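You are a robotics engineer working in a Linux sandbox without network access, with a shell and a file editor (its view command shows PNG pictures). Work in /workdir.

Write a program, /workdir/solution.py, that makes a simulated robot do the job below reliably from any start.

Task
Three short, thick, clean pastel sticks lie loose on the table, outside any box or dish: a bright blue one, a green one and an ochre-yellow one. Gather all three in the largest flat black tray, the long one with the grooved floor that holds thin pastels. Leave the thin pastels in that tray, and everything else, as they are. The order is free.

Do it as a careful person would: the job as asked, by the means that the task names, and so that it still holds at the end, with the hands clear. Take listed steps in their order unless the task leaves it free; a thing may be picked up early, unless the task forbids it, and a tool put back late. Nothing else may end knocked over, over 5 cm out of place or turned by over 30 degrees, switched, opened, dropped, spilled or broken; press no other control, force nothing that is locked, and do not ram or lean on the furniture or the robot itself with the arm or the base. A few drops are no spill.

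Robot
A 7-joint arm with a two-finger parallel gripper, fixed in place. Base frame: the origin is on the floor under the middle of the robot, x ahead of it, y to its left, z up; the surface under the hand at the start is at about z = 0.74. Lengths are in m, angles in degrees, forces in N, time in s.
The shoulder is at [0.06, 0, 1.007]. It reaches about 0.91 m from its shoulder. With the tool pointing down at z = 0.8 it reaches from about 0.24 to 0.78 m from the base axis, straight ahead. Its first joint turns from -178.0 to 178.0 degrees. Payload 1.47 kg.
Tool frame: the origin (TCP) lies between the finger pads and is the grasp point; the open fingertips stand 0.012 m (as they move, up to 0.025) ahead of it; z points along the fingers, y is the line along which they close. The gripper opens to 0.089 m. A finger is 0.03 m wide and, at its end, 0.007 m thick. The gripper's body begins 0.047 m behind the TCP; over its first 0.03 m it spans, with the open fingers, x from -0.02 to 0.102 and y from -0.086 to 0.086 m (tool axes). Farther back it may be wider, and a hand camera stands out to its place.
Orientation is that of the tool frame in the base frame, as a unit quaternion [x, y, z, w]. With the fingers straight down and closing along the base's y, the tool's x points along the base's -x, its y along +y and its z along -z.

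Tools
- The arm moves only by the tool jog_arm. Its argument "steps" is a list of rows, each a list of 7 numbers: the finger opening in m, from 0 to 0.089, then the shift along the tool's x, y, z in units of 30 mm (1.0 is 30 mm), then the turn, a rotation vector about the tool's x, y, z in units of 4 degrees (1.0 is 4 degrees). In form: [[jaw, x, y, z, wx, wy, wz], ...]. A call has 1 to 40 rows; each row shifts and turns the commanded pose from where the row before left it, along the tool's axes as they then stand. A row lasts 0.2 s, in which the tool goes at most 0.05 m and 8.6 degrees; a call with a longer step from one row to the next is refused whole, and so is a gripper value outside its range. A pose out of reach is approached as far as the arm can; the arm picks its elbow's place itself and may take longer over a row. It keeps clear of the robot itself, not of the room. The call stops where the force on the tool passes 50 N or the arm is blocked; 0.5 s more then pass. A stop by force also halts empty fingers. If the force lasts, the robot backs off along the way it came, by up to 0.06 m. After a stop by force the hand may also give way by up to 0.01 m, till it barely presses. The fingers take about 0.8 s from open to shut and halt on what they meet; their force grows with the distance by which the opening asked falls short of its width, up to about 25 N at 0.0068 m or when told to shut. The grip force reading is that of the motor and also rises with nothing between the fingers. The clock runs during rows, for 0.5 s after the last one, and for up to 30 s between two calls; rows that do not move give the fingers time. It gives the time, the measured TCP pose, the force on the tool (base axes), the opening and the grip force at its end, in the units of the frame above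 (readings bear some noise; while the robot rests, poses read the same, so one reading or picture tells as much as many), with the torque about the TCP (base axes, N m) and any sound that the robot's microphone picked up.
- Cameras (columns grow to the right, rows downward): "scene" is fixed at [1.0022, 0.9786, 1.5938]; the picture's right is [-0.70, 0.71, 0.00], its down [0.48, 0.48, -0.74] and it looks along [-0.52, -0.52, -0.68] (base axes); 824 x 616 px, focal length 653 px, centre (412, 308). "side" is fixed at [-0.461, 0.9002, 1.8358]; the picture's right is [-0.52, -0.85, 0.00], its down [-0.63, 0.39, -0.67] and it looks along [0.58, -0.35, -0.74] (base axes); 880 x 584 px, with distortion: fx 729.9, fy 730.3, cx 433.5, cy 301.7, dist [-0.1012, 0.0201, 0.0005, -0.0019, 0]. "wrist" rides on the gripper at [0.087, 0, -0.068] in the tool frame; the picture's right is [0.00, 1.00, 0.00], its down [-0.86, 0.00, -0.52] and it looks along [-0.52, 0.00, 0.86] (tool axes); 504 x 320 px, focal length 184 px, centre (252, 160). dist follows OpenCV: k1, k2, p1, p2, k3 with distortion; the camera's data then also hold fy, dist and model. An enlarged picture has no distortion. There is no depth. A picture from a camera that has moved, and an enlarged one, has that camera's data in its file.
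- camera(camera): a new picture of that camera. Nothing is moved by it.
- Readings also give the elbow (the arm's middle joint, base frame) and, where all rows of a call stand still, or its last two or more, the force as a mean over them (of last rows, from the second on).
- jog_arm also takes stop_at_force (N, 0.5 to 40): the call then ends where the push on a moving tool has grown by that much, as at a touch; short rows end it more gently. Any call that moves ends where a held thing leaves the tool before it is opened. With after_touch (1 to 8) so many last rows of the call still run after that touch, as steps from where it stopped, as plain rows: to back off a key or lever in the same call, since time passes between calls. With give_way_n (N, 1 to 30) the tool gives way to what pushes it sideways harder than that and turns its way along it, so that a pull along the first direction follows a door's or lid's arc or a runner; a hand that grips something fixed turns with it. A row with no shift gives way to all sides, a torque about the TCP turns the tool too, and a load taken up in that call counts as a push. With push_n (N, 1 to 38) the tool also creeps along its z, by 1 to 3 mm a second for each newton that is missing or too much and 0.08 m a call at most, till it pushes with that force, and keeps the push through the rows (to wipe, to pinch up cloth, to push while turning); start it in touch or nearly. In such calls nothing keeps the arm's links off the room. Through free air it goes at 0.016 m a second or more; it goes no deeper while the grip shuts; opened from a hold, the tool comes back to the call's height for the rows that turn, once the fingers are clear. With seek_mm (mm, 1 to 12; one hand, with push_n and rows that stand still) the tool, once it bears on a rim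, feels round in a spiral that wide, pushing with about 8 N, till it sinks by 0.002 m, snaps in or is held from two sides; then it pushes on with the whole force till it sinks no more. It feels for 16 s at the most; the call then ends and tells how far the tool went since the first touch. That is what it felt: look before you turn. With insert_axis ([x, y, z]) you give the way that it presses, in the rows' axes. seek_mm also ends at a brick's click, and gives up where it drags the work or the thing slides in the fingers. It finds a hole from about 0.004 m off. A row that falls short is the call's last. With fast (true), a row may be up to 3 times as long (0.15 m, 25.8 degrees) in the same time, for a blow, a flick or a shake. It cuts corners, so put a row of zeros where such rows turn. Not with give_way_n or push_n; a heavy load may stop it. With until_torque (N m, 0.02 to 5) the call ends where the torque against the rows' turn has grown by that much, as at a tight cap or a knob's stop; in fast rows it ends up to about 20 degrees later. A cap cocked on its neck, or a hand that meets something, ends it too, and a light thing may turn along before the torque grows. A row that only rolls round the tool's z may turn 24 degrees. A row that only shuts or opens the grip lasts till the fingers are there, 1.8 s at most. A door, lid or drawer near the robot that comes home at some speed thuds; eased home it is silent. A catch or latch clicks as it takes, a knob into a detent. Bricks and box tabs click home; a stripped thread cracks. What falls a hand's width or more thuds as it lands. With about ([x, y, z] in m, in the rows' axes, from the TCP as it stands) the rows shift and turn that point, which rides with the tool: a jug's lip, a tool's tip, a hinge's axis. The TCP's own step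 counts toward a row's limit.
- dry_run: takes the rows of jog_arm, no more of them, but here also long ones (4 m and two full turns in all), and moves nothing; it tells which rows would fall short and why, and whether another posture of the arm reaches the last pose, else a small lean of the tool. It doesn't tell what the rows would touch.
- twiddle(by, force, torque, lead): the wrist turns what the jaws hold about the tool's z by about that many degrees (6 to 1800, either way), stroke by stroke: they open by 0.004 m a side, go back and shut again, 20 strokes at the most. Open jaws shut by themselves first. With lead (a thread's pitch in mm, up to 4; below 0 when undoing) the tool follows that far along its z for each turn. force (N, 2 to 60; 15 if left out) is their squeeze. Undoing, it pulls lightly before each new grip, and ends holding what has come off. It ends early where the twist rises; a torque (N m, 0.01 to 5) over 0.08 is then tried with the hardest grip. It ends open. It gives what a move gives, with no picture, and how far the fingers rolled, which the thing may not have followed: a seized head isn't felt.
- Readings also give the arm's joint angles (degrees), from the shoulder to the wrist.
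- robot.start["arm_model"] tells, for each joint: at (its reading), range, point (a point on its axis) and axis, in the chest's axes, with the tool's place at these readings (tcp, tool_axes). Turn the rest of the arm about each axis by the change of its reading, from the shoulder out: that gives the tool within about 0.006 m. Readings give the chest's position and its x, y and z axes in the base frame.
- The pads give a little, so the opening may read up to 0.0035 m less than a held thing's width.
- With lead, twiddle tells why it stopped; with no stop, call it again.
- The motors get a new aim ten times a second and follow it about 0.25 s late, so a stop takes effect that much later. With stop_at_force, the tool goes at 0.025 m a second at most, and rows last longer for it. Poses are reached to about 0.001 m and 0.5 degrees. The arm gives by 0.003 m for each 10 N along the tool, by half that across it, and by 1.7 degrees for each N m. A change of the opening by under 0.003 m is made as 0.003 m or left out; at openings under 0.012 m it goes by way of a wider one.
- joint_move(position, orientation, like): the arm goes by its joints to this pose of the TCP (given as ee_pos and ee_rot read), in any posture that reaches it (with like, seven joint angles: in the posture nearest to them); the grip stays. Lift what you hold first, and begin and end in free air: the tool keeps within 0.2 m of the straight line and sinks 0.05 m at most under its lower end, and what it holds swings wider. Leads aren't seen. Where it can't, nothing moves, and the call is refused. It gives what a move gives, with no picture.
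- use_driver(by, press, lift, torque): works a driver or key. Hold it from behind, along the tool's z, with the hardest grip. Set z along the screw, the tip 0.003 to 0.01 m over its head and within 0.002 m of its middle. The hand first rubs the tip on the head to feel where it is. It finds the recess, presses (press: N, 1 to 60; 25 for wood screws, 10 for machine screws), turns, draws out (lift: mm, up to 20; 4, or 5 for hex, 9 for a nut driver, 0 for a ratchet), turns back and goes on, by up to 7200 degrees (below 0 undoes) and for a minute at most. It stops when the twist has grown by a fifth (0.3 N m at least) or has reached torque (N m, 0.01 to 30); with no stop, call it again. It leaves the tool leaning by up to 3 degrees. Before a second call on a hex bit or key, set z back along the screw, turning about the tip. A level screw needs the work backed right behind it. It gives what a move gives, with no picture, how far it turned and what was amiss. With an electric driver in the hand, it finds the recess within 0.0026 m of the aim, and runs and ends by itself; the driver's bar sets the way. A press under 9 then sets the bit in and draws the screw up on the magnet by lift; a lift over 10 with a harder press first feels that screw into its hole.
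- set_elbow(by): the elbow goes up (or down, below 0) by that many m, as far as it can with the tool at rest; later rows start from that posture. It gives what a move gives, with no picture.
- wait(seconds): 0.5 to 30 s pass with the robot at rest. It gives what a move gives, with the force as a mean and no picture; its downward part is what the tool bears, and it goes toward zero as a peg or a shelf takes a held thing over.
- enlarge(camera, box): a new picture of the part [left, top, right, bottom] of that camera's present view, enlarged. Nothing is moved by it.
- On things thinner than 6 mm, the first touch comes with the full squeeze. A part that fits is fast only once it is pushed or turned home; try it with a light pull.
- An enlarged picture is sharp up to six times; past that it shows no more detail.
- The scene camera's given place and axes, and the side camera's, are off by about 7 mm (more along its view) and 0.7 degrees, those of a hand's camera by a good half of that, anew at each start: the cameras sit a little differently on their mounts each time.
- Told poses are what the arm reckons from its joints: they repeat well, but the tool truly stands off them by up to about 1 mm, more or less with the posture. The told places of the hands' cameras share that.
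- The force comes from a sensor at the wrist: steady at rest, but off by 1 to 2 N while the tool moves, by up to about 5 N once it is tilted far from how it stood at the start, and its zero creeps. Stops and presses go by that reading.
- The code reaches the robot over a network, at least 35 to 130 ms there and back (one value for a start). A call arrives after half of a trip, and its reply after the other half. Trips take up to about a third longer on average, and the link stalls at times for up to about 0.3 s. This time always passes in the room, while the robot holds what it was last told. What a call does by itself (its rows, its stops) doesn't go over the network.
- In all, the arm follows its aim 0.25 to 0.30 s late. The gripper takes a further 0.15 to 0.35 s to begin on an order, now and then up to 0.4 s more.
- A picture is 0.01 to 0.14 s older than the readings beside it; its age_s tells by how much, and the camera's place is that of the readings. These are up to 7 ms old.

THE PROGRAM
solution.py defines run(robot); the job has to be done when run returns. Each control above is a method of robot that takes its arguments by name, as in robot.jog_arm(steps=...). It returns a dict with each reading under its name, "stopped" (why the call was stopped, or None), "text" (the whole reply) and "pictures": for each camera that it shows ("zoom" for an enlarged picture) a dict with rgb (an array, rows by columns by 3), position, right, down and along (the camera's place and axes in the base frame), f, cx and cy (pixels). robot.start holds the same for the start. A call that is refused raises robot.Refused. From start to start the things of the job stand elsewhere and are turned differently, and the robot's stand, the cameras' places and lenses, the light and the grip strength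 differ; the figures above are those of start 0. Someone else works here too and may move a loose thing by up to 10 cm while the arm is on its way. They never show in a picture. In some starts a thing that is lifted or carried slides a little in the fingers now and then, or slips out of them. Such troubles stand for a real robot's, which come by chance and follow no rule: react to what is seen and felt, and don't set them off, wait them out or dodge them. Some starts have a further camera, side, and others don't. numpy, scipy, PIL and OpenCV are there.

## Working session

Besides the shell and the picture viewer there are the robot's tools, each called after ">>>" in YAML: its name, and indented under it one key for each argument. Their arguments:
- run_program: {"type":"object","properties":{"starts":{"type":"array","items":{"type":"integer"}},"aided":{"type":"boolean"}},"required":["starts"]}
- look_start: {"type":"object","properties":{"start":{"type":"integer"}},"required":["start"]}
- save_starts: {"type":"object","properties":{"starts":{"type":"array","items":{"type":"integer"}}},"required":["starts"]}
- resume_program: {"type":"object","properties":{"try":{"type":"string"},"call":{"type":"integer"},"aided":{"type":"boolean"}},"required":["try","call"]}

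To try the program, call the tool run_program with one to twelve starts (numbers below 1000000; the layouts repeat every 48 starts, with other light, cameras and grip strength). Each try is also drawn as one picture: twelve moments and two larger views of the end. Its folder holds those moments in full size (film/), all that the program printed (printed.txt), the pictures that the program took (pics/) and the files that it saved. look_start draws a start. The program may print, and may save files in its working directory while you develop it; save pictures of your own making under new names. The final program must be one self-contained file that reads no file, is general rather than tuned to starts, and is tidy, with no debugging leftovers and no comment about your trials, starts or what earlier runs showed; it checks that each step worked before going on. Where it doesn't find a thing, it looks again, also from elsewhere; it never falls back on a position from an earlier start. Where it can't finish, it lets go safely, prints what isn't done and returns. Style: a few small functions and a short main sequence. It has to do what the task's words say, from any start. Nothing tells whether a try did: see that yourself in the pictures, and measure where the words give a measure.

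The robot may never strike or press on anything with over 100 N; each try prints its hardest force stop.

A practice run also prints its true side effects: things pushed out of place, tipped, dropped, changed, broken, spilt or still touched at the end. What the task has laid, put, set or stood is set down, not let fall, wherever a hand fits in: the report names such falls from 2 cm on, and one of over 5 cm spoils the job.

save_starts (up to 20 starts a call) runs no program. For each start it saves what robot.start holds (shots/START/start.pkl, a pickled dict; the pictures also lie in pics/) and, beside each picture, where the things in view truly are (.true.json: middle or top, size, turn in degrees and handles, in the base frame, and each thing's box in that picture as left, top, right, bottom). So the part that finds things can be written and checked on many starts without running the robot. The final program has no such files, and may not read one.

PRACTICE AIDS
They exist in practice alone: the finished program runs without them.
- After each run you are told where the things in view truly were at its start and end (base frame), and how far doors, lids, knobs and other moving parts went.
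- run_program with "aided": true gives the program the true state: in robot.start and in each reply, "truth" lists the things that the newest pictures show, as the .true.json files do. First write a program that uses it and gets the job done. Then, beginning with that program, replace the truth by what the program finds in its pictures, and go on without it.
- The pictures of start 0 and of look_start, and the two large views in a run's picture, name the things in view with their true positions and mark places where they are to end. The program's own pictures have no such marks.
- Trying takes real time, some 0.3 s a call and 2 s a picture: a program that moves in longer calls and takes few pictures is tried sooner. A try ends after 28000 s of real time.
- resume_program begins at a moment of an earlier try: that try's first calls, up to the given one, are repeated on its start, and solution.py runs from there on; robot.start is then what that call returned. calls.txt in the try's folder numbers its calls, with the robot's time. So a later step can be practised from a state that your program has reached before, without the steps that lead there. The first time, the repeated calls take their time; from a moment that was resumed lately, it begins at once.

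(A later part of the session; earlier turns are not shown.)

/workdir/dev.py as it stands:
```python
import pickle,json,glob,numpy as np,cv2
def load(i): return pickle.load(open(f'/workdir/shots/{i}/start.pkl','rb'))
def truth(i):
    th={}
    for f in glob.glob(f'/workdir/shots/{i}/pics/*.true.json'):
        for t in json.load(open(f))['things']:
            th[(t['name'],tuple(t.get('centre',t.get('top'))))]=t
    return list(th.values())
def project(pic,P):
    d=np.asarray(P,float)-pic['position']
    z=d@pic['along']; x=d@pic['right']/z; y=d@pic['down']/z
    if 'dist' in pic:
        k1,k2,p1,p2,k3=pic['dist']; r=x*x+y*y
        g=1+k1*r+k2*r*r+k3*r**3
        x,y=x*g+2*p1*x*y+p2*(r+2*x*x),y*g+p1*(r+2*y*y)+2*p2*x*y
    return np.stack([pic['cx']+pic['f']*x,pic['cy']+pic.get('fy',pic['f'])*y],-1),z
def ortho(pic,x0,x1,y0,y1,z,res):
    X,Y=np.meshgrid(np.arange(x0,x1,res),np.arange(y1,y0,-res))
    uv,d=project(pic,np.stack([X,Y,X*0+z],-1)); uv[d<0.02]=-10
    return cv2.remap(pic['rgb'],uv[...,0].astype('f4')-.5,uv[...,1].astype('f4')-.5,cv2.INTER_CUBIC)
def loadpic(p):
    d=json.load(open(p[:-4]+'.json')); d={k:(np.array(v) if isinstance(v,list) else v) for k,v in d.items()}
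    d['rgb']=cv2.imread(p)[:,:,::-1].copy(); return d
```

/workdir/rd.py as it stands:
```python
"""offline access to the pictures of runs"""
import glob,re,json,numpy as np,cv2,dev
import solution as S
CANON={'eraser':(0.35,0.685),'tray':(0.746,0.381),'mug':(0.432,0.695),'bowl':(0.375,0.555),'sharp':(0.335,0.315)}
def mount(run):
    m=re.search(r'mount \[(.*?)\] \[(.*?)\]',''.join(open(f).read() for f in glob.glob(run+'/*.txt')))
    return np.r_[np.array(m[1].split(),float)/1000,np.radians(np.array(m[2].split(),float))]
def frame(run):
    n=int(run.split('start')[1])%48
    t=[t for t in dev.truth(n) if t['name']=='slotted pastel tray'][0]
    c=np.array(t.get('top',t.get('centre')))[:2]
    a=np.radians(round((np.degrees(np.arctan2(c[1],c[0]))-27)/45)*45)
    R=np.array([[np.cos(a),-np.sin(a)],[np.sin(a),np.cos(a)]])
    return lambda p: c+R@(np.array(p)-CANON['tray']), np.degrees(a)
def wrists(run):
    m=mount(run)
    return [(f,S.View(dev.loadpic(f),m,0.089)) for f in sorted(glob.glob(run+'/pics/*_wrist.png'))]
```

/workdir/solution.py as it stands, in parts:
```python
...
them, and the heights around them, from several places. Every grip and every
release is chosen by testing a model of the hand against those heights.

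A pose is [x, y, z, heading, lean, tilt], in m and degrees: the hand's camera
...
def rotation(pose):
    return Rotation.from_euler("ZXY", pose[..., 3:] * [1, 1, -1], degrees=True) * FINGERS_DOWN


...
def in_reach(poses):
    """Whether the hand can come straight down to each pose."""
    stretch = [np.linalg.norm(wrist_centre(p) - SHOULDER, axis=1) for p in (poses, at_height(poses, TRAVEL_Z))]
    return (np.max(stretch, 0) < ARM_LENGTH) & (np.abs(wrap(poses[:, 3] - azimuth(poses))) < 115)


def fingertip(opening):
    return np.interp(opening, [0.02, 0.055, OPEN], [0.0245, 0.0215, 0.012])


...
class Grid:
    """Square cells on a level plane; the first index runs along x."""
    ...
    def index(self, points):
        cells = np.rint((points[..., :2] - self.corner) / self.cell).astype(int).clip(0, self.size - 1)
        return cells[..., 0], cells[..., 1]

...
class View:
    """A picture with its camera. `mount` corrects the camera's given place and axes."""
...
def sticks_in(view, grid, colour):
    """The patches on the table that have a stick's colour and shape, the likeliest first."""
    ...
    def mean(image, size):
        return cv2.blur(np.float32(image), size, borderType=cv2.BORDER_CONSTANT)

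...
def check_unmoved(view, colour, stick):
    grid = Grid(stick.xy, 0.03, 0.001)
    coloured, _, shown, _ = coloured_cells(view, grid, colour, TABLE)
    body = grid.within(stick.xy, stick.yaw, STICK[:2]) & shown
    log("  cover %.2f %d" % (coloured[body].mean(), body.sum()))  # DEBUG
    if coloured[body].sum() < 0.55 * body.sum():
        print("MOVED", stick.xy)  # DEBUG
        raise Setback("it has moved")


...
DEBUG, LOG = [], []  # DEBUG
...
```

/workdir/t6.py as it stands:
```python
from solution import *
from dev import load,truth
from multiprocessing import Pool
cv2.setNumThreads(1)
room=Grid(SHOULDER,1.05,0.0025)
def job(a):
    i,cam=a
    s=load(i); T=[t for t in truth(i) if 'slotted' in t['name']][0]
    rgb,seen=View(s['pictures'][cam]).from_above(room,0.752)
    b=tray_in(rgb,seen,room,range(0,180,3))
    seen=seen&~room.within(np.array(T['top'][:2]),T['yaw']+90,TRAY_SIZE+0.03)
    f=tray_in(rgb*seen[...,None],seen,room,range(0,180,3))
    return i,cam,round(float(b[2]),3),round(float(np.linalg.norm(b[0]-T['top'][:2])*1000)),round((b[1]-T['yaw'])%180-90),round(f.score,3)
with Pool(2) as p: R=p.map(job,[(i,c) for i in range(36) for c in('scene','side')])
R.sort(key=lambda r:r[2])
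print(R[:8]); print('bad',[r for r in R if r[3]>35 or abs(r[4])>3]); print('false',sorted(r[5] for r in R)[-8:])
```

```bash
cd /workdir && cat > t28.py <<'EOF'
import dev,numpy as np,cv2,sys,os
import solution as S
from multiprocessing import Pool
cv2.setNumThreads(1)
np.set_printoptions(precision=2,suppress=True,linewidth=200)
room=S.Grid(S.SHOULDER,1.0,0.002)
def job(i):
    st=dev.load(i); T=np.array([t['centre'][:2] for t in dev.truth(i) if t['name']=='soft half stick']); out=[]; ms=[]
    for cam in ('scene','side'):
        v=S.View(st['pictures'][cam]); line=''
        for c in S.COLOURS:
            S.LOG.clear()
            F=S.sticks_in(v,room,c); ok=[np.linalg.norm(T-f.xy,axis=1).min()<0.06 for f in F]
            if not any(ok):
                near=[(l[2].argmax(),round(l[2].max(),2),round(float(l[4]))) for l in S.LOG if np.linalg.norm(T-l[1],axis=1).min()<0.05]
                line+=f' {c} MISS {[tuple(map(float,n)) for n in near]}'
            else: ms.append(F[ok.index(True)].misfit)
            for k,(f,o) in enumerate(zip(F,ok)):
                if not o: line+=f' {c} fp#{k} {f.xy} {f.misfit:.2f}'
        if line: out.append(f'{i} ({i%48}) {cam} {line}')
    return out,ms
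ids=sorted(int(d) for d in os.listdir('shots') if int(d)>47)
with Pool(2) as p: R=p.map(job,ids)
for o,m in R:
    for l in o: print(l)
ms=sum((m for o,m in R),[]); print(len(ids)*6,len(ms),np.percentile(ms,[50,90,99,100]))
EOF
time python t28.py
```

```text
2957 (29) side  ochre fp#1 [ 0.22 -0.38] 0.87
5443 (19) side  ochre fp#1 [ 0.04 -0.25] 0.91
28561 (1) scene  ochre fp#1 [-0.16 -0.11] 0.81 ochre fp#2 [ 0.23 -0.09] 0.88
45747 (3) scene  ochre fp#1 [ 0.69 -0.34] 0.86
81702 (6) scene  ochre fp#1 [ 0.05 -0.19] 0.75 ochre fp#2 [-0.29 -0.19] 0.77 ochre fp#3 [-0.05 -0.17] 0.80 ochre fp#4 [ 0.69 -0.35] 0.96 ochre fp#5 [ 0.13 -0.16] 0.96
102590 (14) side  ochre fp#1 [ 0.19 -0.17] 0.94
160526 (14) scene  ochre fp#1 [0.35 0.74] 0.95
199419 (27) scene  ochre fp#1 [0.23 0.2 ] 0.91
218425 (25) scene  ochre fp#1 [0.39 0.7 ] 0.99
261009 (33) scene  ochre fp#1 [0.16 0.12] 0.97
262018 (34) scene  ochre fp#1 [-0.21 -0.1 ] 0.72 ochre fp#2 [-0.09 -0.14] 0.85
285844 (4) side  ochre fp#1 [ 0.18 -0.46] 0.78 ochre fp#2 [ 0.18 -0.12] 0.84
286533 (21) scene  ochre fp#1 [ 0.19 -0.14] 0.78 ochre fp#2 [ 0.2  -0.39] 0.93
309797 (5) side  ochre fp#1 [0.16 0.23] 0.91
339056 (32) side  ochre fp#1 [0.76 0.4 ] 0.99
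439748 (20) side  ochre fp#1 [ 0.4  -0.71] 0.97
474112 (16) scene  ochre fp#1 [ 0.09 -0.33] 0.77
487655 (23) scene  ochre fp#1 [0.17 0.13] 0.82
496827 (27) side  ochre fp#1 [ 0.94 -0.33] 0.84
642115 (19) side  ochre fp#1 [ 0.47 -0.87] 0.90
743406 (30) scene  ochre fp#1 [0.33 0.69] 0.96
848258 (2) side  ochre fp#1 [ 0.17 -0.43] 0.96
922050 (18) side  ochre fp#1 [ 0.05 -0.5 ] 0.76
937556 (20) side  ochre fp#1 [-0.57 -0.21] 0.82 ochre fp#2 [ 0.22 -0.21] 0.97
948737 (17) scene  ochre fp#1 [ 0.04 -0.23] 0.71
480 480 [0.39 0.56 0.72 0.78]
real	1m9.209s
user	2m1.263s
sys	0m6.765s
```

```bash
cd /workdir && sed -i 's/for i in range(36) for c in/for i in sorted(int(d) for d in __import__("os").listdir("shots") if int(d)>47) for c in/; s/in(.scene.,.side.)\]/in("scene",)]/' t6.py && time timeout 570 python t6.py
```

```text
[(251159, 'scene', 0.165, 39, 0, 0.066), (642115, 'scene', 0.168, 44, 1, 0.075), (496827, 'scene', 0.181, 18, 0, 0.095), (922050, 'scene', 0.193, 12, 1, 0.073), (341010, 'scene', 0.197, 9, 1, 0.078), (20753, 'scene', 0.201, 18, 1, 0.113), (290764, 'scene', 0.206, 9, 0, 0.109), (392320, 'scene', 0.206, 10, 0, 0.081)]
bad [(251159, 'scene', 0.165, 39, 0, 0.066), (642115, 'scene', 0.168, 44, 1, 0.075), (199419, 'scene', 0.22, 38, 0, 0.062), (756314, 'scene', 0.223, 42, 1, 0.074), (89792, 'scene', 0.226, 36, 1, 0.071), (339056, 'scene', 0.229, 37, 1, 0.067), (103990, 'scene', 0.23, 44, 1, 0.092), (470071, 'scene', 0.235, 47, 1, 0.081), (113304, 'scene', 0.239, 45, 1, 0.071), (261179, 'scene', 0.244, 44, 1, 0.088), (439748, 'scene', 0.25, 51, 0, 0.109), (415069, 'scene', 0.26, 47, 0, 0.085)]
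false [0.109, 0.109, 0.11, 0.11, 0.113, 0.115, 0.118, 0.12]
real	5m34.959s
user	10m28.326s
sys	0m1.288s
```

```bash
cd /workdir && cat > t29.py <<'EOF'
import dev,numpy as np,cv2,os
import solution as S
R=[]
for i in sorted(int(d) for d in os.listdir('shots') if int(d)>47):
    st=dev.load(i); w=st['pictures']['wrist']['rgb'].astype('f4')
    body=w[310:318,200:300].reshape(-1,3); m=np.median(body,0)
    g=w.mean(2); noise=np.median(np.abs(g-cv2.medianBlur(g,3))[g<100]); lap=np.percentile(np.abs(cv2.Laplacian(cv2.GaussianBlur(g,(0,0),0.6),-1)),99.5)
    hp=np.abs(g-cv2.blur(g,(3,3)))
    s=st['pictures']['scene']['rgb']
    R.append((i,m[0]/m[2],m[1]**2/m[0]/m[2],w.mean(),(w.max(2)>250).mean(),np.median(hp),lap,s.mean()))
R=np.array(R)
for k,n in enumerate(('r/b','g','bright','clip','noise','sharp','scene'),1):
    o=np.argsort(R[:,k]); print(n,[(int(R[j,0]),int(R[j,0])%48,round(float(R[j,k]),2)) for j in (*o[:3],*o[-3:])])
EOF
python t29.py; cat t17.py | head -30
```

```text
r/b [(341010, 18, 0.77), (652714, 10, 0.78), (103990, 22, 0.78), (102590, 14, 1.33), (339056, 32, 1.39), (392320, 16, 1.45)]
g [(584889, 9, 0.73), (863714, 2, 0.73), (102590, 14, 0.74), (322227, 3, 1.1), (658899, 3, 1.15), (103990, 22, 1.46)]
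bright [(902847, 15, 79.36), (160526, 14, 79.98), (103990, 22, 83.69), (584889, 9, 123.92), (20753, 17, 126.01), (199419, 27, 130.46)]
clip [(5443, 19, 0.0), (34040, 8, 0.0), (81702, 6, 0.0), (737914, 10, 0.05), (562691, 35, 0.05), (20753, 17, 0.08)]
noise [(160526, 14, 0.56), (285844, 4, 0.63), (208156, 28, 0.67), (562691, 35, 2.33), (277183, 31, 2.33), (329599, 31, 2.7)]
sharp [(160526, 14, 27.02), (392320, 16, 29.22), (5443, 19, 29.41), (562691, 35, 104.43), (636000, 0, 104.76), (20753, 17, 112.2)]
scene [(496827, 27, 77.01), (251159, 23, 84.38), (387947, 11, 87.2), (902847, 15, 126.87), (28561, 1, 127.04), (34040, 8, 139.6)]
import rd,dev,glob,numpy as np,cv2,sys, solution as S
from multiprocessing import Pool
cv2.setNumThreads(1)
np.set_printoptions(precision=2,suppress=True,linewidth=200)
def job(run):
    R=[];out=[]
    n=int(run.split('start')[1])%48; F,a=rd.frame(run); tc=F(rd.CANON['tray'])
    T=np.array([t['centre'][:2] for t in dev.truth(n) if t['name']=='soft half stick'])
    for f,v in rd.wrists(run)[1:]:
        if v.position[2]<0.99: continue
        g=S.Grid(v.position,0.2,0.001); S.LOG.clear()
        for c in S.COLOURS: S.sticks_in(v,g,c)
        for c,m,mis,size,h in S.LOG:
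            true=np.linalg.norm(T-m,axis=1).min()<0.008
            if true and np.linalg.norm(m-v.position[:2])<0.11 and mis[5]<3 and size[1]>20:
                R.append((c,[mis.max(),*mis,*size,h,1000*np.linalg.norm(T-m,axis=1).min()]))
                if mis.max()>0.9: out.append(f'{f[5:]} {c} {np.array(R[-1][1])}')
            if not true and mis.max()<1.05: out.append(f'FP {f[5:]} {c} {m} {mis} {size} {h:.0f} off {np.linalg.norm(m-v.position[:2]):.2f}')
    return R,out
with Pool(2) as p: res=p.map(job,sorted(glob.glob('runs/'+sys.argv[1]+'*')))
out=[o for r in res for o in r[1]]; print(len(out)); print('\n'.join(out[::max(1,len(out)//25)]))
for c in S.COLOURS:
    R=[x for r in res for cc,x in r[0] if cc==c]; print(c,len(R)); print(np.percentile(R,[0,50,100],axis=0))
```

>>> run_program:
  starts: [341010,103990,392320,102590,160526,562691,285844,208156,20753,439748]

```text
start 341010: the program ran to its end; ended at 221 s after 110 calls; force stops 0; side effects: none; picture: runs/016_start341010/film.png
truly, at the start (base frame, m): soft half stick middle [0.121, 0.597, 0.747], turned -137.0 degrees; slotted pastel tray top [0.746, 0.381, 0.752], turned -91.0 degrees; soft half stick middle [-0.007, 0.713, 0.747], turned 38.0 degrees; soft half stick middle [0.132, 0.48, 0.747], turned 50.0 degrees; electric pencil sharpener middle [0.335, 0.315, 0.801], turned -90.0 degrees; shavings tray middle [0.322, 0.315, 0.765], turned -90.0 degrees; bristle brush middle [0.25, 0.51, 0.746], turned -87.0 degrees; sanding paddle middle [0.192, 0.54, 0.743], turned -87.0 degrees; water bowl middle [0.375, 0.555, 0.771], turned -90.0 degrees; eraser middle [0.35, 0.685, 0.746], turned -20.0 degrees; hard pastel middle [0.565, 0.337, 0.751], turned -1.0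 degrees; hard pastel middle [0.564, 0.326, 0.751], turned -1.0 degrees; pencil pot middle [0.432, 0.695, 0.788], turned -90.0 degrees
truly, at the end (base frame, m): soft half stick middle [0.556, 0.37, 0.759], turned -91.0 degrees; slotted pastel tray top [0.746, 0.381, 0.752], turned -91.0 degrees; soft half stick middle [0.597, 0.367, 0.759], turned 89.0 degrees; soft half stick middle [0.655, 0.297, 0.759], turned -1.0 degrees; hard pastel middle [0.565, 0.337, 0.751], turned -1.0 degrees; hard pastel middle [0.564, 0.326, 0.751], turned -1.0 degrees; hard pastel middle [0.603, 0.314, 0.751], turned -1.0 degrees; hard pastel middle [0.637, 0.386, 0.758], turned -88.0 degrees; hard pastel middle [0.604, 0.418, 0.756], turned 178.0 degrees; hard pastel middle [0.607, 0.429, 0.757], turned 177.0 degrees; hard pastel middle [0.586, 0.439, 0.751], turned -1.0 degrees; hard pastel middle [0.587, 0.45, 0.751], turned -1.0 degrees; hard pastel middle [0.587, 0.462, 0.751], turned -1.0 degrees; hard pastel middle [0.694, 0.336, 0.751], turned -1.0 degrees; hard pastel middle [0.709, 0.359, 0.751], turned -1.0 degrees; hard pastel middle [0.706, 0.313, 0.751], turned -1.0 degrees
All three sticks are in the tray.

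start 103990: the program ran to its end; ended at 225 s after 110 calls; force stops 0; side effects: none; picture: runs/016_start103990/film.png
truly, at the start (base frame, m): soft half stick middle [0.093, 0.572, 0.747], turned -177.0 degrees; slotted pastel tray top [0.746, 0.381, 0.752], turned -91.0 degrees; soft half stick middle [0.127, 0.76, 0.747], turned -164.0 degrees; soft half stick middle [0.138, 0.647, 0.747], turned -125.0 degrees; sanding paddle middle [0.192, 0.54, 0.743], turned -87.0 degrees
truly, at the end (base frame, m): soft half stick middle [0.557, 0.367, 0.759], turned -91.0 degrees; slotted pastel tray top [0.746, 0.381, 0.752], turned -91.0 degrees; soft half stick middle [0.599, 0.365, 0.759], turned -91.0 degrees; soft half stick middle [0.649, 0.296, 0.759], turned 179.0 degrees; hard pastel middle [0.565, 0.337, 0.751], turned -1.0 degrees; hard pastel middle [0.564, 0.326, 0.751], turned -1.0 degrees; hard pastel middle [0.603, 0.314, 0.751], turned -1.0 degrees; hard pastel middle [0.637, 0.386, 0.758], turned -88.0 degrees; hard pastel middle [0.604, 0.418, 0.756], turned 178.0 degrees; hard pastel middle [0.607, 0.429, 0.757], turned 177.0 degrees; hard pastel middle [0.586, 0.439, 0.751], turned -1.0 degrees; hard pastel middle [0.587, 0.45, 0.751], turned -1.0 degrees; hard pastel middle [0.587, 0.462, 0.751], turned -1.0 degrees; hard pastel middle [0.694, 0.336, 0.751], turned -1.0 degrees; hard pastel middle [0.709, 0.359, 0.751], turned -1.0 degrees; hard pastel middle [0.706, 0.313, 0.751], turned -1.0 degrees
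All three sticks are in the tray.

start 392320: the program ran to its end; ended at 211 s after 110 calls; force stops 0; side effects: none; picture: runs/016_start392320/film.png
truly, at the start (base frame, m): soft half stick middle [0.129, 0.558, 0.747], turned 163.0 degrees; slotted pastel tray top [0.796, 0.381, 0.752], turned -90.0 degrees; soft half stick middle [0.183, 0.499, 0.747], turned 112.0 degrees; soft half stick middle [0.078, 0.607, 0.747], turned -32.0 degrees; sanding paddle middle [0.242, 0.54, 0.743], turned -87.0 degrees; bristle brush middle [0.3, 0.51, 0.746], turned -87.0 degrees; water bowl middle [0.425, 0.555, 0.771], turned -90.0 degrees; electric pencil sharpener middle [0.385, 0.315, 0.801], turned -90.0 degrees; shavings tray middle [0.372, 0.315, 0.765], turned -90.0 degrees; eraser middle [0.4, 0.685, 0.746], turned -20.0 degrees; pencil pot middle [0.482, 0.695, 0.788], turned -90.0 degrees
truly, at the end (base frame, m): soft half stick middle [0.606, 0.369, 0.759], turned 90.0 degrees; slotted pastel tray top [0.796, 0.381, 0.752], turned -90.0 degrees; soft half stick middle [0.657, 0.363, 0.759], turned 105.0 degrees; soft half stick middle [0.702, 0.296, 0.759], turned 180.0 degrees; hard pastel middle [0.615, 0.337, 0.751], turned 0.0 degrees; hard pastel middle [0.614, 0.326, 0.751], turned 0.0 degrees; hard pastel middle [0.653, 0.314, 0.751], turned 0.0 degrees; hard pastel middle [0.654, 0.418, 0.756], turned 178.0 degrees; hard pastel middle [0.687, 0.386, 0.758], turned -88.0 degrees; hard pastel middle [0.657, 0.429, 0.757], turned 177.0 degrees; hard pastel middle [0.636, 0.439, 0.751], turned -1.0 degrees; hard pastel middle [0.637, 0.45, 0.751], turned 0.0 degrees; hard pastel middle [0.637, 0.462, 0.751], turned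 0.0 degrees; hard pastel middle [0.744, 0.336, 0.751], turned 0.0 degrees; hard pastel middle [0.759, 0.359, 0.751], turned 0.0 degrees; hard pastel middle [0.756, 0.313, 0.751], turned 0.0 degrees
All three sticks are in the tray.

start 102590: the program ran to its end; ended at 222 s after 111 calls; force stops 0; side effects: none; picture: runs/016_start102590/film.png
truly, at the start (base frame, m): soft half stick middle [0.123, 0.74, 0.747], turned 90.0 degrees; slotted pastel tray top [0.746, 0.431, 0.752], turned -91.0 degrees; soft half stick middle [0.048, 0.717, 0.747], turned 42.0 degrees; soft half stick middle [0.035, 0.854, 0.747], turned 150.0 degrees; electric pencil sharpener middle [0.335, 0.365, 0.801], turned -90.0 degrees; shavings tray middle [0.322, 0.365, 0.765], turned -90.0 degrees; bristle brush middle [0.25, 0.56, 0.746], turned -87.0 degrees; sanding paddle middle [0.192, 0.59, 0.743], turned -87.0 degrees; water bowl middle [0.375, 0.605, 0.771], turned -90.0 degrees
truly, at the end (base frame, m): soft half stick middle [0.557, 0.418, 0.759], turned 89.0 degrees; slotted pastel tray top [0.746, 0.431, 0.752], turned -91.0 degrees; soft half stick middle [0.597, 0.415, 0.759], turned 89.0 degrees; soft half stick middle [0.635, 0.373, 0.759], turned 133.0 degrees; hard pastel middle [0.565, 0.387, 0.751], turned -1.0 degrees; hard pastel middle [0.564, 0.376, 0.751], turned -1.0 degrees; hard pastel middle [0.603, 0.364, 0.751], turned -1.0 degrees; hard pastel middle [0.637, 0.436, 0.758], turned -88.0 degrees; hard pastel middle [0.604, 0.468, 0.756], turned 178.0 degrees; hard pastel middle [0.607, 0.479, 0.757], turned 177.0 degrees; hard pastel middle [0.586, 0.489, 0.751], turned -1.0 degrees; hard pastel middle [0.587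, 0.5, 0.751], turned -1.0 degrees; hard pastel middle [0.587, 0.512, 0.751], turned -1.0 degrees; hard pastel middle [0.694, 0.386, 0.751], turned -1.0 degrees; hard pastel middle [0.706, 0.363, 0.751], turned -1.0 degrees; hard pastel middle [0.71, 0.409, 0.751], turned -1.0 degrees
All three sticks are in the tray.

start 160526: the program ran to its end; ended at 213 s after 110 calls; force stops 0; side effects: none; picture: runs/016_start160526/film.png
truly, at the start (base frame, m): soft half stick middle [0.123, 0.74, 0.747], turned 90.0 degrees; slotted pastel tray top [0.746, 0.431, 0.752], turned -91.0 degrees; soft half stick middle [0.048, 0.717, 0.747], turned 42.0 degrees; soft half stick middle [0.035, 0.854, 0.747], turned 150.0 degrees
truly, at the end (base frame, m): soft half stick middle [0.555, 0.419, 0.759], turned 90.0 degrees; slotted pastel tray top [0.746, 0.431, 0.752], turned -91.0 degrees; soft half stick middle [0.596, 0.419, 0.759], turned 90.0 degrees; soft half stick middle [0.647, 0.365, 0.759], turned 124.0 degrees; hard pastel middle [0.565, 0.387, 0.751], turned -1.0 degrees; hard pastel middle [0.564, 0.376, 0.751], turned -1.0 degrees; hard pastel middle [0.603, 0.364, 0.751], turned -1.0 degrees; hard pastel middle [0.637, 0.436, 0.758], turned -88.0 degrees; hard pastel middle [0.604, 0.468, 0.756], turned 178.0 degrees; hard pastel middle [0.607, 0.479, 0.757], turned 177.0 degrees; hard pastel middle [0.586, 0.489, 0.751], turned -1.0 degrees; hard pastel middle [0.587, 0.5, 0.751], turned -1.0 degrees; hard pastel middle [0.587, 0.512, 0.751], turned -1.0 degrees; hard pastel middle [0.694, 0.386, 0.751], turned -1.0 degrees; hard pastel middle [0.706, 0.363, 0.751], turned -1.0 degrees; hard pastel middle [0.71,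 0.409, 0.751], turned -1.0 degrees
All three sticks are in the tray.

start 562691: the program ran to its end; ended at 260 s after 131 calls; force stops 0; side effects: none; picture: runs/016_start562691/film.png
truly, at the start (base frame, m): soft half stick middle [0.511, 0.685, 0.747], turned 153.0 degrees; slotted pastel tray top [0.746, 0.381, 0.752], turned -91.0 degrees; soft half stick middle [0.021, 0.656, 0.747], turned 131.0 degrees; soft half stick middle [0.04, 0.59, 0.747], turned -6.0 degrees; electric pencil sharpener middle [0.335, 0.315, 0.801], turned -90.0 degrees; bristle brush middle [0.25, 0.51, 0.746], turned -87.0 degrees; sanding paddle middle [0.192, 0.54, 0.743], turned -87.0 degrees; shavings tray middle [0.322, 0.315, 0.765], turned -90.0 degrees; water bowl middle [0.375, 0.555, 0.771], turned -90.0 degrees; eraser middle [0.35, 0.685, 0.746], turned -20.0 degrees; pencil pot middle [0.432, 0.695, 0.788], turned -90.0 degrees
truly, at the end (base frame, m): soft half stick middle [0.606, 0.364, 0.759], turned 80.0 degrees; slotted pastel tray top [0.746, 0.381, 0.752], turned -91.0 degrees; soft half stick middle [0.558, 0.375, 0.759], turned 89.0 degrees; soft half stick middle [0.655, 0.298, 0.759], turned 179.0 degrees; hard pastel middle [0.565, 0.337, 0.751], turned -1.0 degrees; hard pastel middle [0.564, 0.326, 0.751], turned -1.0 degrees; hard pastel middle [0.603, 0.314, 0.751], turned -1.0 degrees; hard pastel middle [0.604, 0.418, 0.756], turned 178.0 degrees; hard pastel middle [0.637, 0.386, 0.758], turned -88.0 degrees; hard pastel middle [0.607, 0.429, 0.757], turned 177.0 degrees; hard pastel middle [0.586, 0.439, 0.751], turned -1.0 degrees; hard pastel middle [0.587, 0.45, 0.751], turned -1.0 degrees; hard pastel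 middle [0.587, 0.462, 0.751], turned -1.0 degrees; hard pastel middle [0.694, 0.336, 0.751], turned -1.0 degrees; hard pastel middle [0.709, 0.359, 0.751], turned -1.0 degrees; hard pastel middle [0.706, 0.313, 0.751], turned -1.0 degrees
All three sticks are in the tray.

start 285844: the program ran to its end; ended at 256 s after 133 calls; force stops 0; side effects: none; picture: runs/016_start285844/film.png
truly, at the start (base frame, m): soft half stick middle [0.569, 0.72, 0.747], turned 104.0 degrees; slotted pastel tray top [0.796, 0.381, 0.752], turned -91.0 degrees; soft half stick middle [0.091, 0.528, 0.747], turned 99.0 degrees; soft half stick middle [0.139, 0.502, 0.747], turned 79.0 degrees; electric pencil sharpener middle [0.385, 0.315, 0.801], turned -90.0 degrees; electric pencil sharpener cord middle [0.6, 0.146, 0.748]; shavings tray middle [0.372, 0.315, 0.765], turned -90.0 degrees; electric pencil sharpener plug middle [0.788, 0.03, 0.795], turned -90.0 degrees; hard pastel middle [0.614, 0.326, 0.751], turned -1.0 degrees; desk lamp middle [0.58, -0.251, 0.968], turned -140.0 degrees; top left chest drawer middle [0.488, -0.046, 0.616], slid to 0.0 (shut 0.0, open 0.473); hard pastel middle [0.615, 0.337, 0.751], turned -1.0 degrees; hard pastel middle [0.653, 0.314, 0.751], turned -1.0 degrees
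truly, at the end (base frame, m): soft half stick middle [0.601, 0.367, 0.759], turned 90.0 degrees; slotted pastel tray top [0.796, 0.381, 0.752], turned -91.0 degrees; soft half stick middle [0.643, 0.363, 0.759], turned 89.0 degrees; soft half stick middle [0.696, 0.316, 0.759], turned -62.0 degrees; hard pastel middle [0.615, 0.337, 0.751], turned -1.0 degrees; hard pastel middle [0.614, 0.326, 0.751], turned -1.0 degrees; hard pastel middle [0.653, 0.314, 0.751], turned -1.0 degrees; hard pastel middle [0.654, 0.418, 0.756], turned 178.0 degrees; hard pastel middle [0.687, 0.386, 0.758], turned -88.0 degrees; hard pastel middle [0.657, 0.429, 0.757], turned 177.0 degrees; hard pastel middle [0.636, 0.439, 0.751], turned -1.0 degrees; hard pastel middle [0.637, 0.45, 0.751], turned -1.0 degrees; hard pastel middle [0.637, 0.462, 0.751], turned -1.0 degrees; hard pastel middle [0.744, 0.336, 0.751], turned -1.0 degrees; hard pastel middle [0.759, 0.359, 0.751], turned -1.0 degrees; hard pastel middle [0.756, 0.313, 0.751], turned -1.0 degrees
truly, parts that move: top left chest drawer slides from 0 (shut) to 473 (open) mm: 0 at the start, 0 to 0 on the way, 0 at the end
All three sticks are in the tray.

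start 208156: the program ran to its end; ended at 216 s after 110 calls; force stops 0; side effects: none; picture: runs/016_start208156/film.png
truly, at the start (base frame, m): soft half stick middle [0.501, 0.633, 0.747], turned -127.0 degrees; slotted pastel tray top [0.746, 0.381, 0.752], turned -91.0 degrees; soft half stick middle [0.057, 0.858, 0.747], turned 6.0 degrees; soft half stick middle [0.029, 0.643, 0.747], turned -143.0 degrees; electric pencil sharpener middle [0.335, 0.315, 0.801], turned -90.0 degrees; electric pencil sharpener cord middle [0.55, 0.146, 0.748]; shavings tray middle [0.322, 0.315, 0.765], turned -90.0 degrees; hard pastel middle [0.564, 0.326, 0.751], turned -1.0 degrees; hard pastel middle [0.565, 0.337, 0.751], turned -1.0 degrees; hard pastel middle [0.603, 0.314, 0.751], turned -1.0 degrees; top left chest drawer middle [0.438, -0.046, 0.616], slid to 0.0 (shut 0.0, open 0.473); electric pencil sharpener plug middle [0.738, 0.03, 0.795], turned -90.0 degrees; hard pastel middle [0.637, 0.386, 0.758], turned -88.0 degrees; hard pastel middle [0.604, 0.418, 0.756], turned 178.0 degrees; hard pastel middle [0.586, 0.439, 0.751], turned -1.0 degrees; hard pastel middle [0.607, 0.429, 0.757], turned 177.0 degrees
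truly, at the end (base frame, m): soft half stick middle [0.56, 0.379, 0.759], turned -90.0 degrees; slotted pastel tray top [0.746, 0.381, 0.752], turned -91.0 degrees; soft half stick middle [0.607, 0.364, 0.759], turned -91.0 degrees; soft half stick middle [0.655, 0.299, 0.759], turned 180.0 degrees; hard pastel middle [0.565, 0.337, 0.751], turned -1.0 degrees; hard pastel middle [0.564, 0.326, 0.751], turned -1.0 degrees; hard pastel middle [0.603, 0.314, 0.751], turned -1.0 degrees; hard pastel middle [0.637, 0.386, 0.758], turned -88.0 degrees; hard pastel middle [0.604, 0.418, 0.756], turned 178.0 degrees; hard pastel middle [0.607, 0.429, 0.757], turned 177.0 degrees; hard pastel middle [0.586, 0.439, 0.751], turned -1.0 degrees; hard pastel middle [0.587, 0.451, 0.751], turned -1.0 degrees; hard pastel middle [0.588, 0.462, 0.751], turned -1.0 degrees; hard pastel middle [0.695, 0.336, 0.751], turned -1.0 degrees; hard pastel middle [0.71, 0.359, 0.751], turned -1.0 degrees; hard pastel middle [0.706, 0.313, 0.751], turned -1.0 degrees
truly, parts that move: top left chest drawer slides from 0 (shut) to 473 (open) mm: 0 at the start, 0 to 0 on the way, 0 at the end
All three sticks are in the tray.

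start 20753: the program ran to its end; ended at 221 s after 110 calls; force stops 0; side effects: none; picture: runs/016_start20753/film.png
truly, at the start (base frame, m): soft half stick middle [0.147, 0.703, 0.747], turned -114.0 degrees; slotted pastel tray top [0.746, 0.381, 0.752], turned -91.0 degrees; soft half stick middle [0.059, 0.546, 0.747], turned -1.0 degrees; soft half stick middle [0.148, 0.649, 0.747], turned 134.0 degrees; electric pencil sharpener middle [0.335, 0.315, 0.801], turned -90.0 degrees; bristle brush middle [0.25, 0.51, 0.746], turned -87.0 degrees; sanding paddle middle [0.192, 0.54, 0.743], turned -87.0 degrees; shavings tray middle [0.322, 0.315, 0.765], turned -90.0 degrees; water bowl middle [0.375, 0.555, 0.771], turned -90.0 degrees; eraser middle [0.35, 0.685, 0.746], turned -20.0 degrees; pencil pot middle [0.432, 0.695, 0.788], turned -90.0 degrees
truly, at the end (base frame, m): soft half stick middle [0.554, 0.368, 0.759], turned -90.0 degrees; slotted pastel tray top [0.746, 0.381, 0.752], turned -91.0 degrees; soft half stick middle [0.595, 0.369, 0.759], turned -90.0 degrees; soft half stick middle [0.653, 0.3, 0.759], turned 0.0 degrees; hard pastel middle [0.565, 0.337, 0.751], turned -1.0 degrees; hard pastel middle [0.564, 0.326, 0.751], turned -1.0 degrees; hard pastel middle [0.603, 0.314, 0.751], turned -1.0 degrees; hard pastel middle [0.637, 0.386, 0.758], turned -88.0 degrees; hard pastel middle [0.604, 0.418, 0.756], turned 178.0 degrees; hard pastel middle [0.607, 0.429, 0.757], turned 177.0 degrees; hard pastel middle [0.586, 0.439, 0.751], turned -1.0 degrees; hard pastel middle [0.587, 0.45, 0.751], turned -1.0 degrees; hard pastel middle [0.587, 0.462, 0.751], turned -1.0 degrees; hard pastel middle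 [0.694, 0.336, 0.751], turned -1.0 degrees; hard pastel middle [0.709, 0.359, 0.751], turned -1.0 degrees; hard pastel middle [0.706, 0.313, 0.751], turned -1.0 degrees
All three sticks are in the tray.

start 439748: the program ran to its end; ended at 211 s after 110 calls; force stops 0; side effects: none; picture: runs/016_start439748/film.png
truly, at the start (base frame, m): soft half stick middle [0.661, -0.502, 0.747], turned 170.0 degrees; slotted pastel tray top [0.381, -0.746, 0.752], turned 180.0 degrees; soft half stick middle [0.834, -0.134, 0.747], turned 42.0 degrees; soft half stick middle [0.524, -0.071, 0.747], turned 0.0 degrees; electric pencil sharpener middle [0.315, -0.335, 0.801], turned -180.0 degrees; electric pencil sharpener cord middle [0.146, -0.55, 0.748]; hard pastel middle [0.326, -0.564, 0.751], turned -90.0 degrees; hard pastel middle [0.337, -0.565, 0.751], turned -90.0 degrees; hard pastel middle [0.314, -0.603, 0.751], turned -90.0 degrees; electric pencil sharpener plug middle [0.03, -0.738, 0.795], turned 180.0 degrees
truly, at the end (base frame, m): soft half stick middle [0.369, -0.552, 0.759], turned -180.0 degrees; slotted pastel tray top [0.381, -0.746, 0.752], turned 179.0 degrees; soft half stick middle [0.368, -0.593, 0.759], turned 0.0 degrees; soft half stick middle [0.297, -0.655, 0.759], turned -90.0 degrees; hard pastel middle [0.337, -0.565, 0.751], turned -91.0 degrees; hard pastel middle [0.326, -0.564, 0.751], turned -91.0 degrees; hard pastel middle [0.314, -0.603, 0.751], turned -91.0 degrees; hard pastel middle [0.418, -0.604, 0.756], turned 88.0 degrees; hard pastel middle [0.386, -0.637, 0.758], turned -178.0 degrees; hard pastel middle [0.429, -0.607, 0.757], turned 87.0 degrees; hard pastel middle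 [0.439, -0.586, 0.751], turned -91.0 degrees; hard pastel middle [0.45, -0.587, 0.751], turned -91.0 degrees; hard pastel middle [0.462, -0.587, 0.751], turned -91.0 degrees; hard pastel middle [0.336, -0.694, 0.751], turned -91.0 degrees; hard pastel middle [0.359, -0.709, 0.751], turned -91.0 degrees; hard pastel middle [0.313, -0.706, 0.751], turned -91.0 degrees
All three sticks are in the tray.
```

```bash
cd /workdir && echo tray; grep -h "  tray" runs/016*/log.txt | sed 's/.*score=//; s/)//' | sort -n | cut -c1-5 | sed -n '1,4p;$p' | tr '\n' ' '; echo; echo cover; grep -h cover runs/016*/log.txt | awk '{print $2}' | sort -n | head -4 | tr '\n' ' '; echo; echo seen; grep -h "  seen" runs/016*/log.txt | awk -F'[' '{print NF-1}' | sort | uniq -c; echo area; grep -h "in tray" runs/016*/log.txt | awk '{print $NF}' | sort -n | head -3 | tr '\n' ' '; echo; echo release; grep -h "release" runs/016*/log.txt | awk '{print $NF}' | sort -n | tail -6 | tr '\n' ' '; echo; echo down; grep -h "  down" runs/016*/log.txt | awk '{print $2}' | sort -n | tr '\n' ' '; echo; grep -h -E "  top|drawn|short" runs/016*/log.txt | cut -c1-150; grep -h "  stick" runs/016*/log.txt | sed 's/.*cost=//' | cut -c1-4 | sort -n | tail -8 | tr '\n' ' '; echo; python t17.py '016' | cut -c1-190
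```

```text
tray
0.127 0.130 0.135 0.138 0.178 
cover
0.71 0.71 0.76 0.81 
seen
     32 5
area
631 633 649 
release
37.9 38.6 40.3 40.6 41.6 41.9 
down
-0.0016 0.0000 0.0002 0.0002 0.0003 0.0004 0.0004 0.0005 0.0005 0.0005 0.0005 0.0005 0.0005 0.0006 0.0006 0.0006 0.0006 0.0006 0.0006 0.0006 0.0006 0.0006 0.0006 0.0008 0.0008 0.0010 0.0013 0.0026 0.0029 0.0051 
  short [ 0.558  0.397  0.936 38.518  0.    20.   ] [ 0.556  0.395  0.932 38.238  0.46  19.782] [75.2, 26.4, -42.1, 102.1, 27.6, 40.2, -17.4]
  short [ 0.581  0.693  0.772 -2.708 47.726 17.142] [ 0.581  0.693  0.776 -2.73  48.152 17.065] [47.3, 84.4, 16.2, 36.2, 7.5, 11.9, 45.5]
  top -0.0016 [0.3, 0.8, 3.7] [47.3, 84.4, 16.2, 36.2, 7.5, 11.9, 45.5]
  drawn [ 0.601  0.66   0.776 -2.732 47.79  17.178] [-1.9, 1.3, 6.4]
  short [ 0.601  0.66   0.925 -2.732 47.79  17.178] [ 0.6    0.659  0.918 -2.773 47.122 16.996] [41.5, 60.1, 15.4, 57.3, 9.0, 16.5, 46.1]
  short [ 0.044  0.651  0.927 91.399  0.    31.2  ] [ 0.046  0.652  0.922 91.336 -0.03  30.666] [74.5, 21.6, 17.3, 110.2, -16.0, 19.0, 11.4]
  top -0.0012 [-0.3, -0.1, 0.9] [61.8, 71.3, -13.0, 48.2, 19.0, 32.2, 65.7]
  drawn [  0.542   0.641   0.779 -16.377  29.014   8.548] [-0.3, 1.2, 4.1]
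3.57 4.06 4.39 5.01 5.15 5.40 7.96 9.66 
13
FP 016_start285844/pics/058_wrist.png blue [0.59 0.69] [-0.23  0.05  0.23 -0.38 -0.01  0.21  0.07  0.05  0.12] [15.09 37.47] 216 off 0.07
FP 016_start285844/pics/061_wrist.png blue [0.59 0.69] [-0.37  0.18 -0.26 -0.24 -0.01  0.26  0.32 -0.    0.13] [15.72 36.27] 216 off 0.06
FP 016_start285844/pics/063_wrist.png blue [0.59 0.69] [-0.58  0.13 -0.45 -0.29  0.01  0.3   0.17  0.03  0.11] [16.74 36.76] 216 off 0.11
FP 016_start285844/pics/065_wrist.png blue [0.59 0.69] [-0.39  0.02 -0.17 -0.47 -0.03  0.23  0.19  0.14  0.12] [15.85 37.83] 216 off 0.11
FP 016_start285844/pics/067_wrist.png blue [0.59 0.69] [-0.28  0.1   0.17 -0.16 -0.01  0.21  0.14  0.08  0.12] [15.28 37.06] 216 off 0.02
FP 016_start285844/pics/070_wrist.png blue [0.59 0.69] [-0.31  0.13  0.13 -0.15 -0.    0.24  0.44  0.2   0.12] [15.45 36.75] 216 off 0.02
FP 016_start341010/pics/031_wrist.png ochre [0.34 0.69] [-2.7   0.21  1.02 -0.87  0.1   0.24  0.   -0.05  0.96] [27.32 35.96] 30 off 0.21
FP 016_start562691/pics/057_wrist.png blue [0.53 0.66] [ 0.01  0.02 -0.32 -0.19  0.    0.23  0.02  0.13  0.06] [13.96 37.79] 215 off 0.04
FP 016_start562691/pics/060_wrist.png blue [0.53 0.65] [ 0.05 -0.01 -0.2  -0.33  0.03  0.23  0.02  0.19  0.11] [13.78 38.06] 216 off 0.07
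FP 016_start562691/pics/062_wrist.png blue [0.53 0.66] [-0.26  0.09 -0.53 -0.39 -0.01  0.23  0.01  0.16  0.09] [15.22 37.15] 215 off 0.10
FP 016_start562691/pics/064_wrist.png blue [0.53 0.65] [-0.34  0.07 -0.56 -0.1  -0.01  0.23  0.01  0.16  0.09] [15.58 37.35] 215 off 0.09
FP 016_start562691/pics/066_wrist.png blue [0.53 0.65] [ 0.14  0.07 -0.14 -0.13  0.01  0.23  0.01  0.17  0.09] [13.37 37.35] 215 off 0.01
FP 016_start562691/pics/069_wrist.png blue [0.53 0.65] [ 0.11  0.01 -0.31 -0.01  0.02  0.23  0.02  0.21  0.1 ] [13.48 37.94] 216 off 0.02
blue 57
[[  0.2   -0.46  -0.02  -0.97  -0.62  -0.04   0.2    0.    -0.11   0.    11.89  34.64 209.5    0.03]
 [  0.26  -0.04   0.18  -0.28  -0.41   0.     0.26   0.     0.08   0.09  14.16  36.29 215.37   1.22]
 [  0.53   0.45   0.35   0.27  -0.12   0.05   0.38   0.53   0.52   0.28  16.13  38.15 217.94   3.93]]
green 71
[[  0.21  -0.34  -0.01  -1.27  -0.71  -0.01   0.19   0.     0.17   0.    10.6   32.99 130.08   0.03]
 [  0.38   0.17   0.21  -0.53  -0.39   0.02   0.23   0.     0.33   0.15  13.23  36.02 137.43   1.23]
 [  0.73   0.73   0.52  -0.06  -0.17   0.07   0.32   0.04   0.68   0.33  15.57  38.08 141.8    3.02]]
ochre 90
[[ 0.25 -0.63 -0.11 -0.82 -0.55 -0.02  0.18  0.   -0.13  0.04 11.82 34.68 35.53  0.05]
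 [ 0.4  -0.12  0.06 -0.28 -0.28  0.02  0.27  0.   -0.    0.4  14.58 37.47 39.23  1.32]
 [ 0.62  0.47  0.35  0.23 -0.04  0.09  0.4   0.02  0.2   0.62 16.94 39.06 49.36  3.41]]
```

```bash
cd /workdir && cp solution.py v6_debug.py && grep -v '# DEBUG' v6_debug.py > solution.py && python - <<'EOF'
import re
s=open('solution.py').read()
s=re.sub(r'\n{4,}','\n\n\n',s)
def rep(a,b,n=1):
    global s
    assert s.count(a)==n,(a,s.count(a))
    s=s.replace(a,b)
rep('''release is chosen by testing a model of the hand against those heights.
''','''release is chosen by testing a model of the hand against those heights. A stick
that leaves no room for a grip is first slid clear under a fingertip.
''')
rep('0.55 * body.sum()','0.5 * body.sum()')
open('solution.py','w').write(s)
EOF
awk 'length>120{print FILENAME": "FNR": "length}' solution.py; python -m pyflakes solution.py 2>&1 | head; python -c "
import scipy,numpy as np; print(scipy.__version__)
import solution as S
p=np.zeros((0,6)); print(S.rotation(p).apply([0,0,1.]).shape, S.in_reach(p))"; sed -n 400,500p solution.py
```

```text
solution.py: 585: 121
python3.13: No module named pyflakes
1.16.1
(0, 3) []


def crowding(gaps):
    """The cost of passing this near to something."""
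    return np.where(gaps > 0.003, (0.012 - gaps).clip(0) / 0.0012, np.inf)


def choose_grip(stick, obstacles):
    """The plainest grip that leaves room around the hand; where there is none, its cost is infinite."""
    shifts = (0, -0.008, 0.008)
    across = [(0, (0,), shifts, 0.036, 0), (0, (0,), shifts, 0.026, 1),
              (0, (-10, 10, -20, 20), shifts, 0.038, 0), (0, (-30, 30), shifts, 0.042, 0)]
    by_the_ends = [(90, (0, -10, 10), (0,), 0.052, 2)]
    grips = [Grip(np.inf, None, OPEN, STICK)]
    for base, skews, shifts, opening, extra in across + by_the_ends:
        poses, awkward = grip_poses(stick, base, skews, shifts, opening)
        if len(poses):
            cost = awkward + extra + crowding(obstacles.around_hand(poses, opening))
            grips.append(Grip(cost.min(), poses[cost.argmin()], opening, STICK[[1, 0, 2]] if base else STICK))
    return min(grips, key=lambda grip: grip.cost)


def pressing_poses(stick):
    """Poses with the lowest part of the shut fingertips on top of the stick."""
    choices = itertools.product((0, -0.012, 0.012), range(-30, 31, 5), range(10, 61, 5), range(-90, 91, 15))
    shift, swing, pitch, roll = np.array(list(choices)).T
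    turn = Rotation.from_euler("ZYZ", np.c_[azimuth(stick.xy) + swing, -pitch, roll], degrees=True)
    corners = np.array(list(itertools.product((-0.015, 0.015), (-0.007, 0.007), [fingertip(0)])))
    tips = corners @ (turn * FINGERS_DOWN).as_matrix().transpose(0, 2, 1)
    lowest = tips[..., 2].min(1)
    touching = tips[..., 2:] < lowest[:, None, None] + 0.002
    xy = stick.xy + shift[:, None] * unit(stick.yaw) - (tips[..., :2] * touching).sum(1) / touching.sum(1)
    poses = np.c_[xy, TABLE + STICK[2] - lowest, turn.as_euler("ZXY", degrees=True) * [1, 1, -1]]
    awkward = np.abs(shift) / 0.006 + np.abs(swing) / 30 + pitch / 20 + np.abs(roll) / 60
    usable = in_reach(poses)
    return poses[usable], awkward[usable]


def choose_slide(stick, obstacles):
    """Two poses between which a fingertip draws the stick to where it is easier to grip."""
    poses, awkward = pressing_poses(stick)
    if len(poses) == 0:
        raise Setback("it is out of reach")
    likely = np.argsort(awkward + crowding(obstacles.around_hand(poses, 0)))[:100]
    poses, awkward, options = poses[likely], awkward[likely], []
    spine = np.c_[stick.xy + np.linspace(-0.015, 0.015, 7)[:, None] * unit(stick.yaw), np.full(7, TABLE)]
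    for way in SLIDE * unit(np.arange(0, 360, 30)):
        path = [poses + np.r_[part * way, 0, 0, 0, 0] for part in (0, 0.25, 0.5, 0.75, 1)]
        gaps = np.min([obstacles.around_hand(step, 0) for step in path], 0)
        cost = np.where(in_reach(path[-1]), awkward + crowding(gaps), np.inf)
        if cost.min() < np.inf:
            ease = min(choose_grip(stick._replace(xy=stick.xy + way), obstacles).cost, 40)
            rubbing = (0.012 - obstacles.gap(spine + [*way, 0])).clip(0) / 0.001
            total = cost.min() + ease + rubbing + radius(stick.xy + way) / 0.01
            options.append((total, path[0][cost.argmin()], path[-1][cost.argmin()]))
    if not options:
        raise Setback("there is no room for the hand")
    return min(options, key=lambda option: option[0])[1:]


def choose_release(tray, view, held):
    """The pose that lays the held stick on bare grooves."""
    grid = Grid(tray_lookout(tray), 0.3, 0.002)
    obstacles = Obstacles(grid, tray_heights(tray, view, grid))
    inside = grid.within(tray.xy, tray.yaw, TRAY_SIZE - 2 * TRAY_RIM)
    room = np.minimum(ndimage.distance_transform_edt(inside) * grid.cell, obstacles.gaps[0])
    spots = grid.xy[(room > 0.008) & (radius(grid.xy) < 0.75)]
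    outline = np.unique(box_points(np.c_[-held.size, held.size] / 2, 0.004)[:, :2], axis=0)
    tilt = min(held.tilt, 35)
    resting = np.c_[spots, np.full(len(spots), TRAY_TOP + unit(held.tilt - tilt) @ held.size[[2, 0]] / 2)]
    options = []
    for heading in tray.yaw + np.arange(0, 360, 15):
        poses = np.c_[resting, np.tile([heading, 0, tilt], (len(spots), 1))]
        poses[:, :3] -= rotation(poses).apply(held.centre)
        gaps = room[grid.index(spots[:, None] + outline @ unit(np.array([heading, heading + 90])))].min(1)
        keep = np.flatnonzero((gaps > 0.002) & in_reach(poses))
        if len(keep):
            gaps = np.minimum(gaps[keep], obstacles.around_hand(poses[keep], held.size[1] + 0.01))
            along_grooves = np.abs(unit(heading - tray.yaw)) @ held.size[:2] / STICK[0]
            cost = ((0.006 - gaps).clip(0) / 0.0005 + radius(spots[keep]) / 0.02 + 3 * along_grooves
                    + np.abs(wrap(heading - azimuth(poses[keep]))) / 100)
            cost[gaps < 0.002] = np.inf
            options.append((cost.min(), poses[keep[cost.argmin()]]))
    cost, release = min(options, key=lambda option: option[0], default=(np.inf, None))
    if cost == np.inf:
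        raise Setback("there is no free place in the tray")
    return release


# ---------------------------------------------------------------- the arm

class Arm:
    def __init__(self, robot):
        self.robot, self.state = robot, robot.start
        self.jaw, self.mount, self.bumps = OPEN, np.zeros(6), 0

    @property
    def pose(self):
        position = np.array(self.state["ee_pos"])
        angles = (Rotation.from_quat(self.state["ee_rot"]) * FINGERS_DOWN).as_euler("ZXY", degrees=True) * [1, 1, -1]
        untwisted = azimuth(position) - self.state["joint angles"][6]
```

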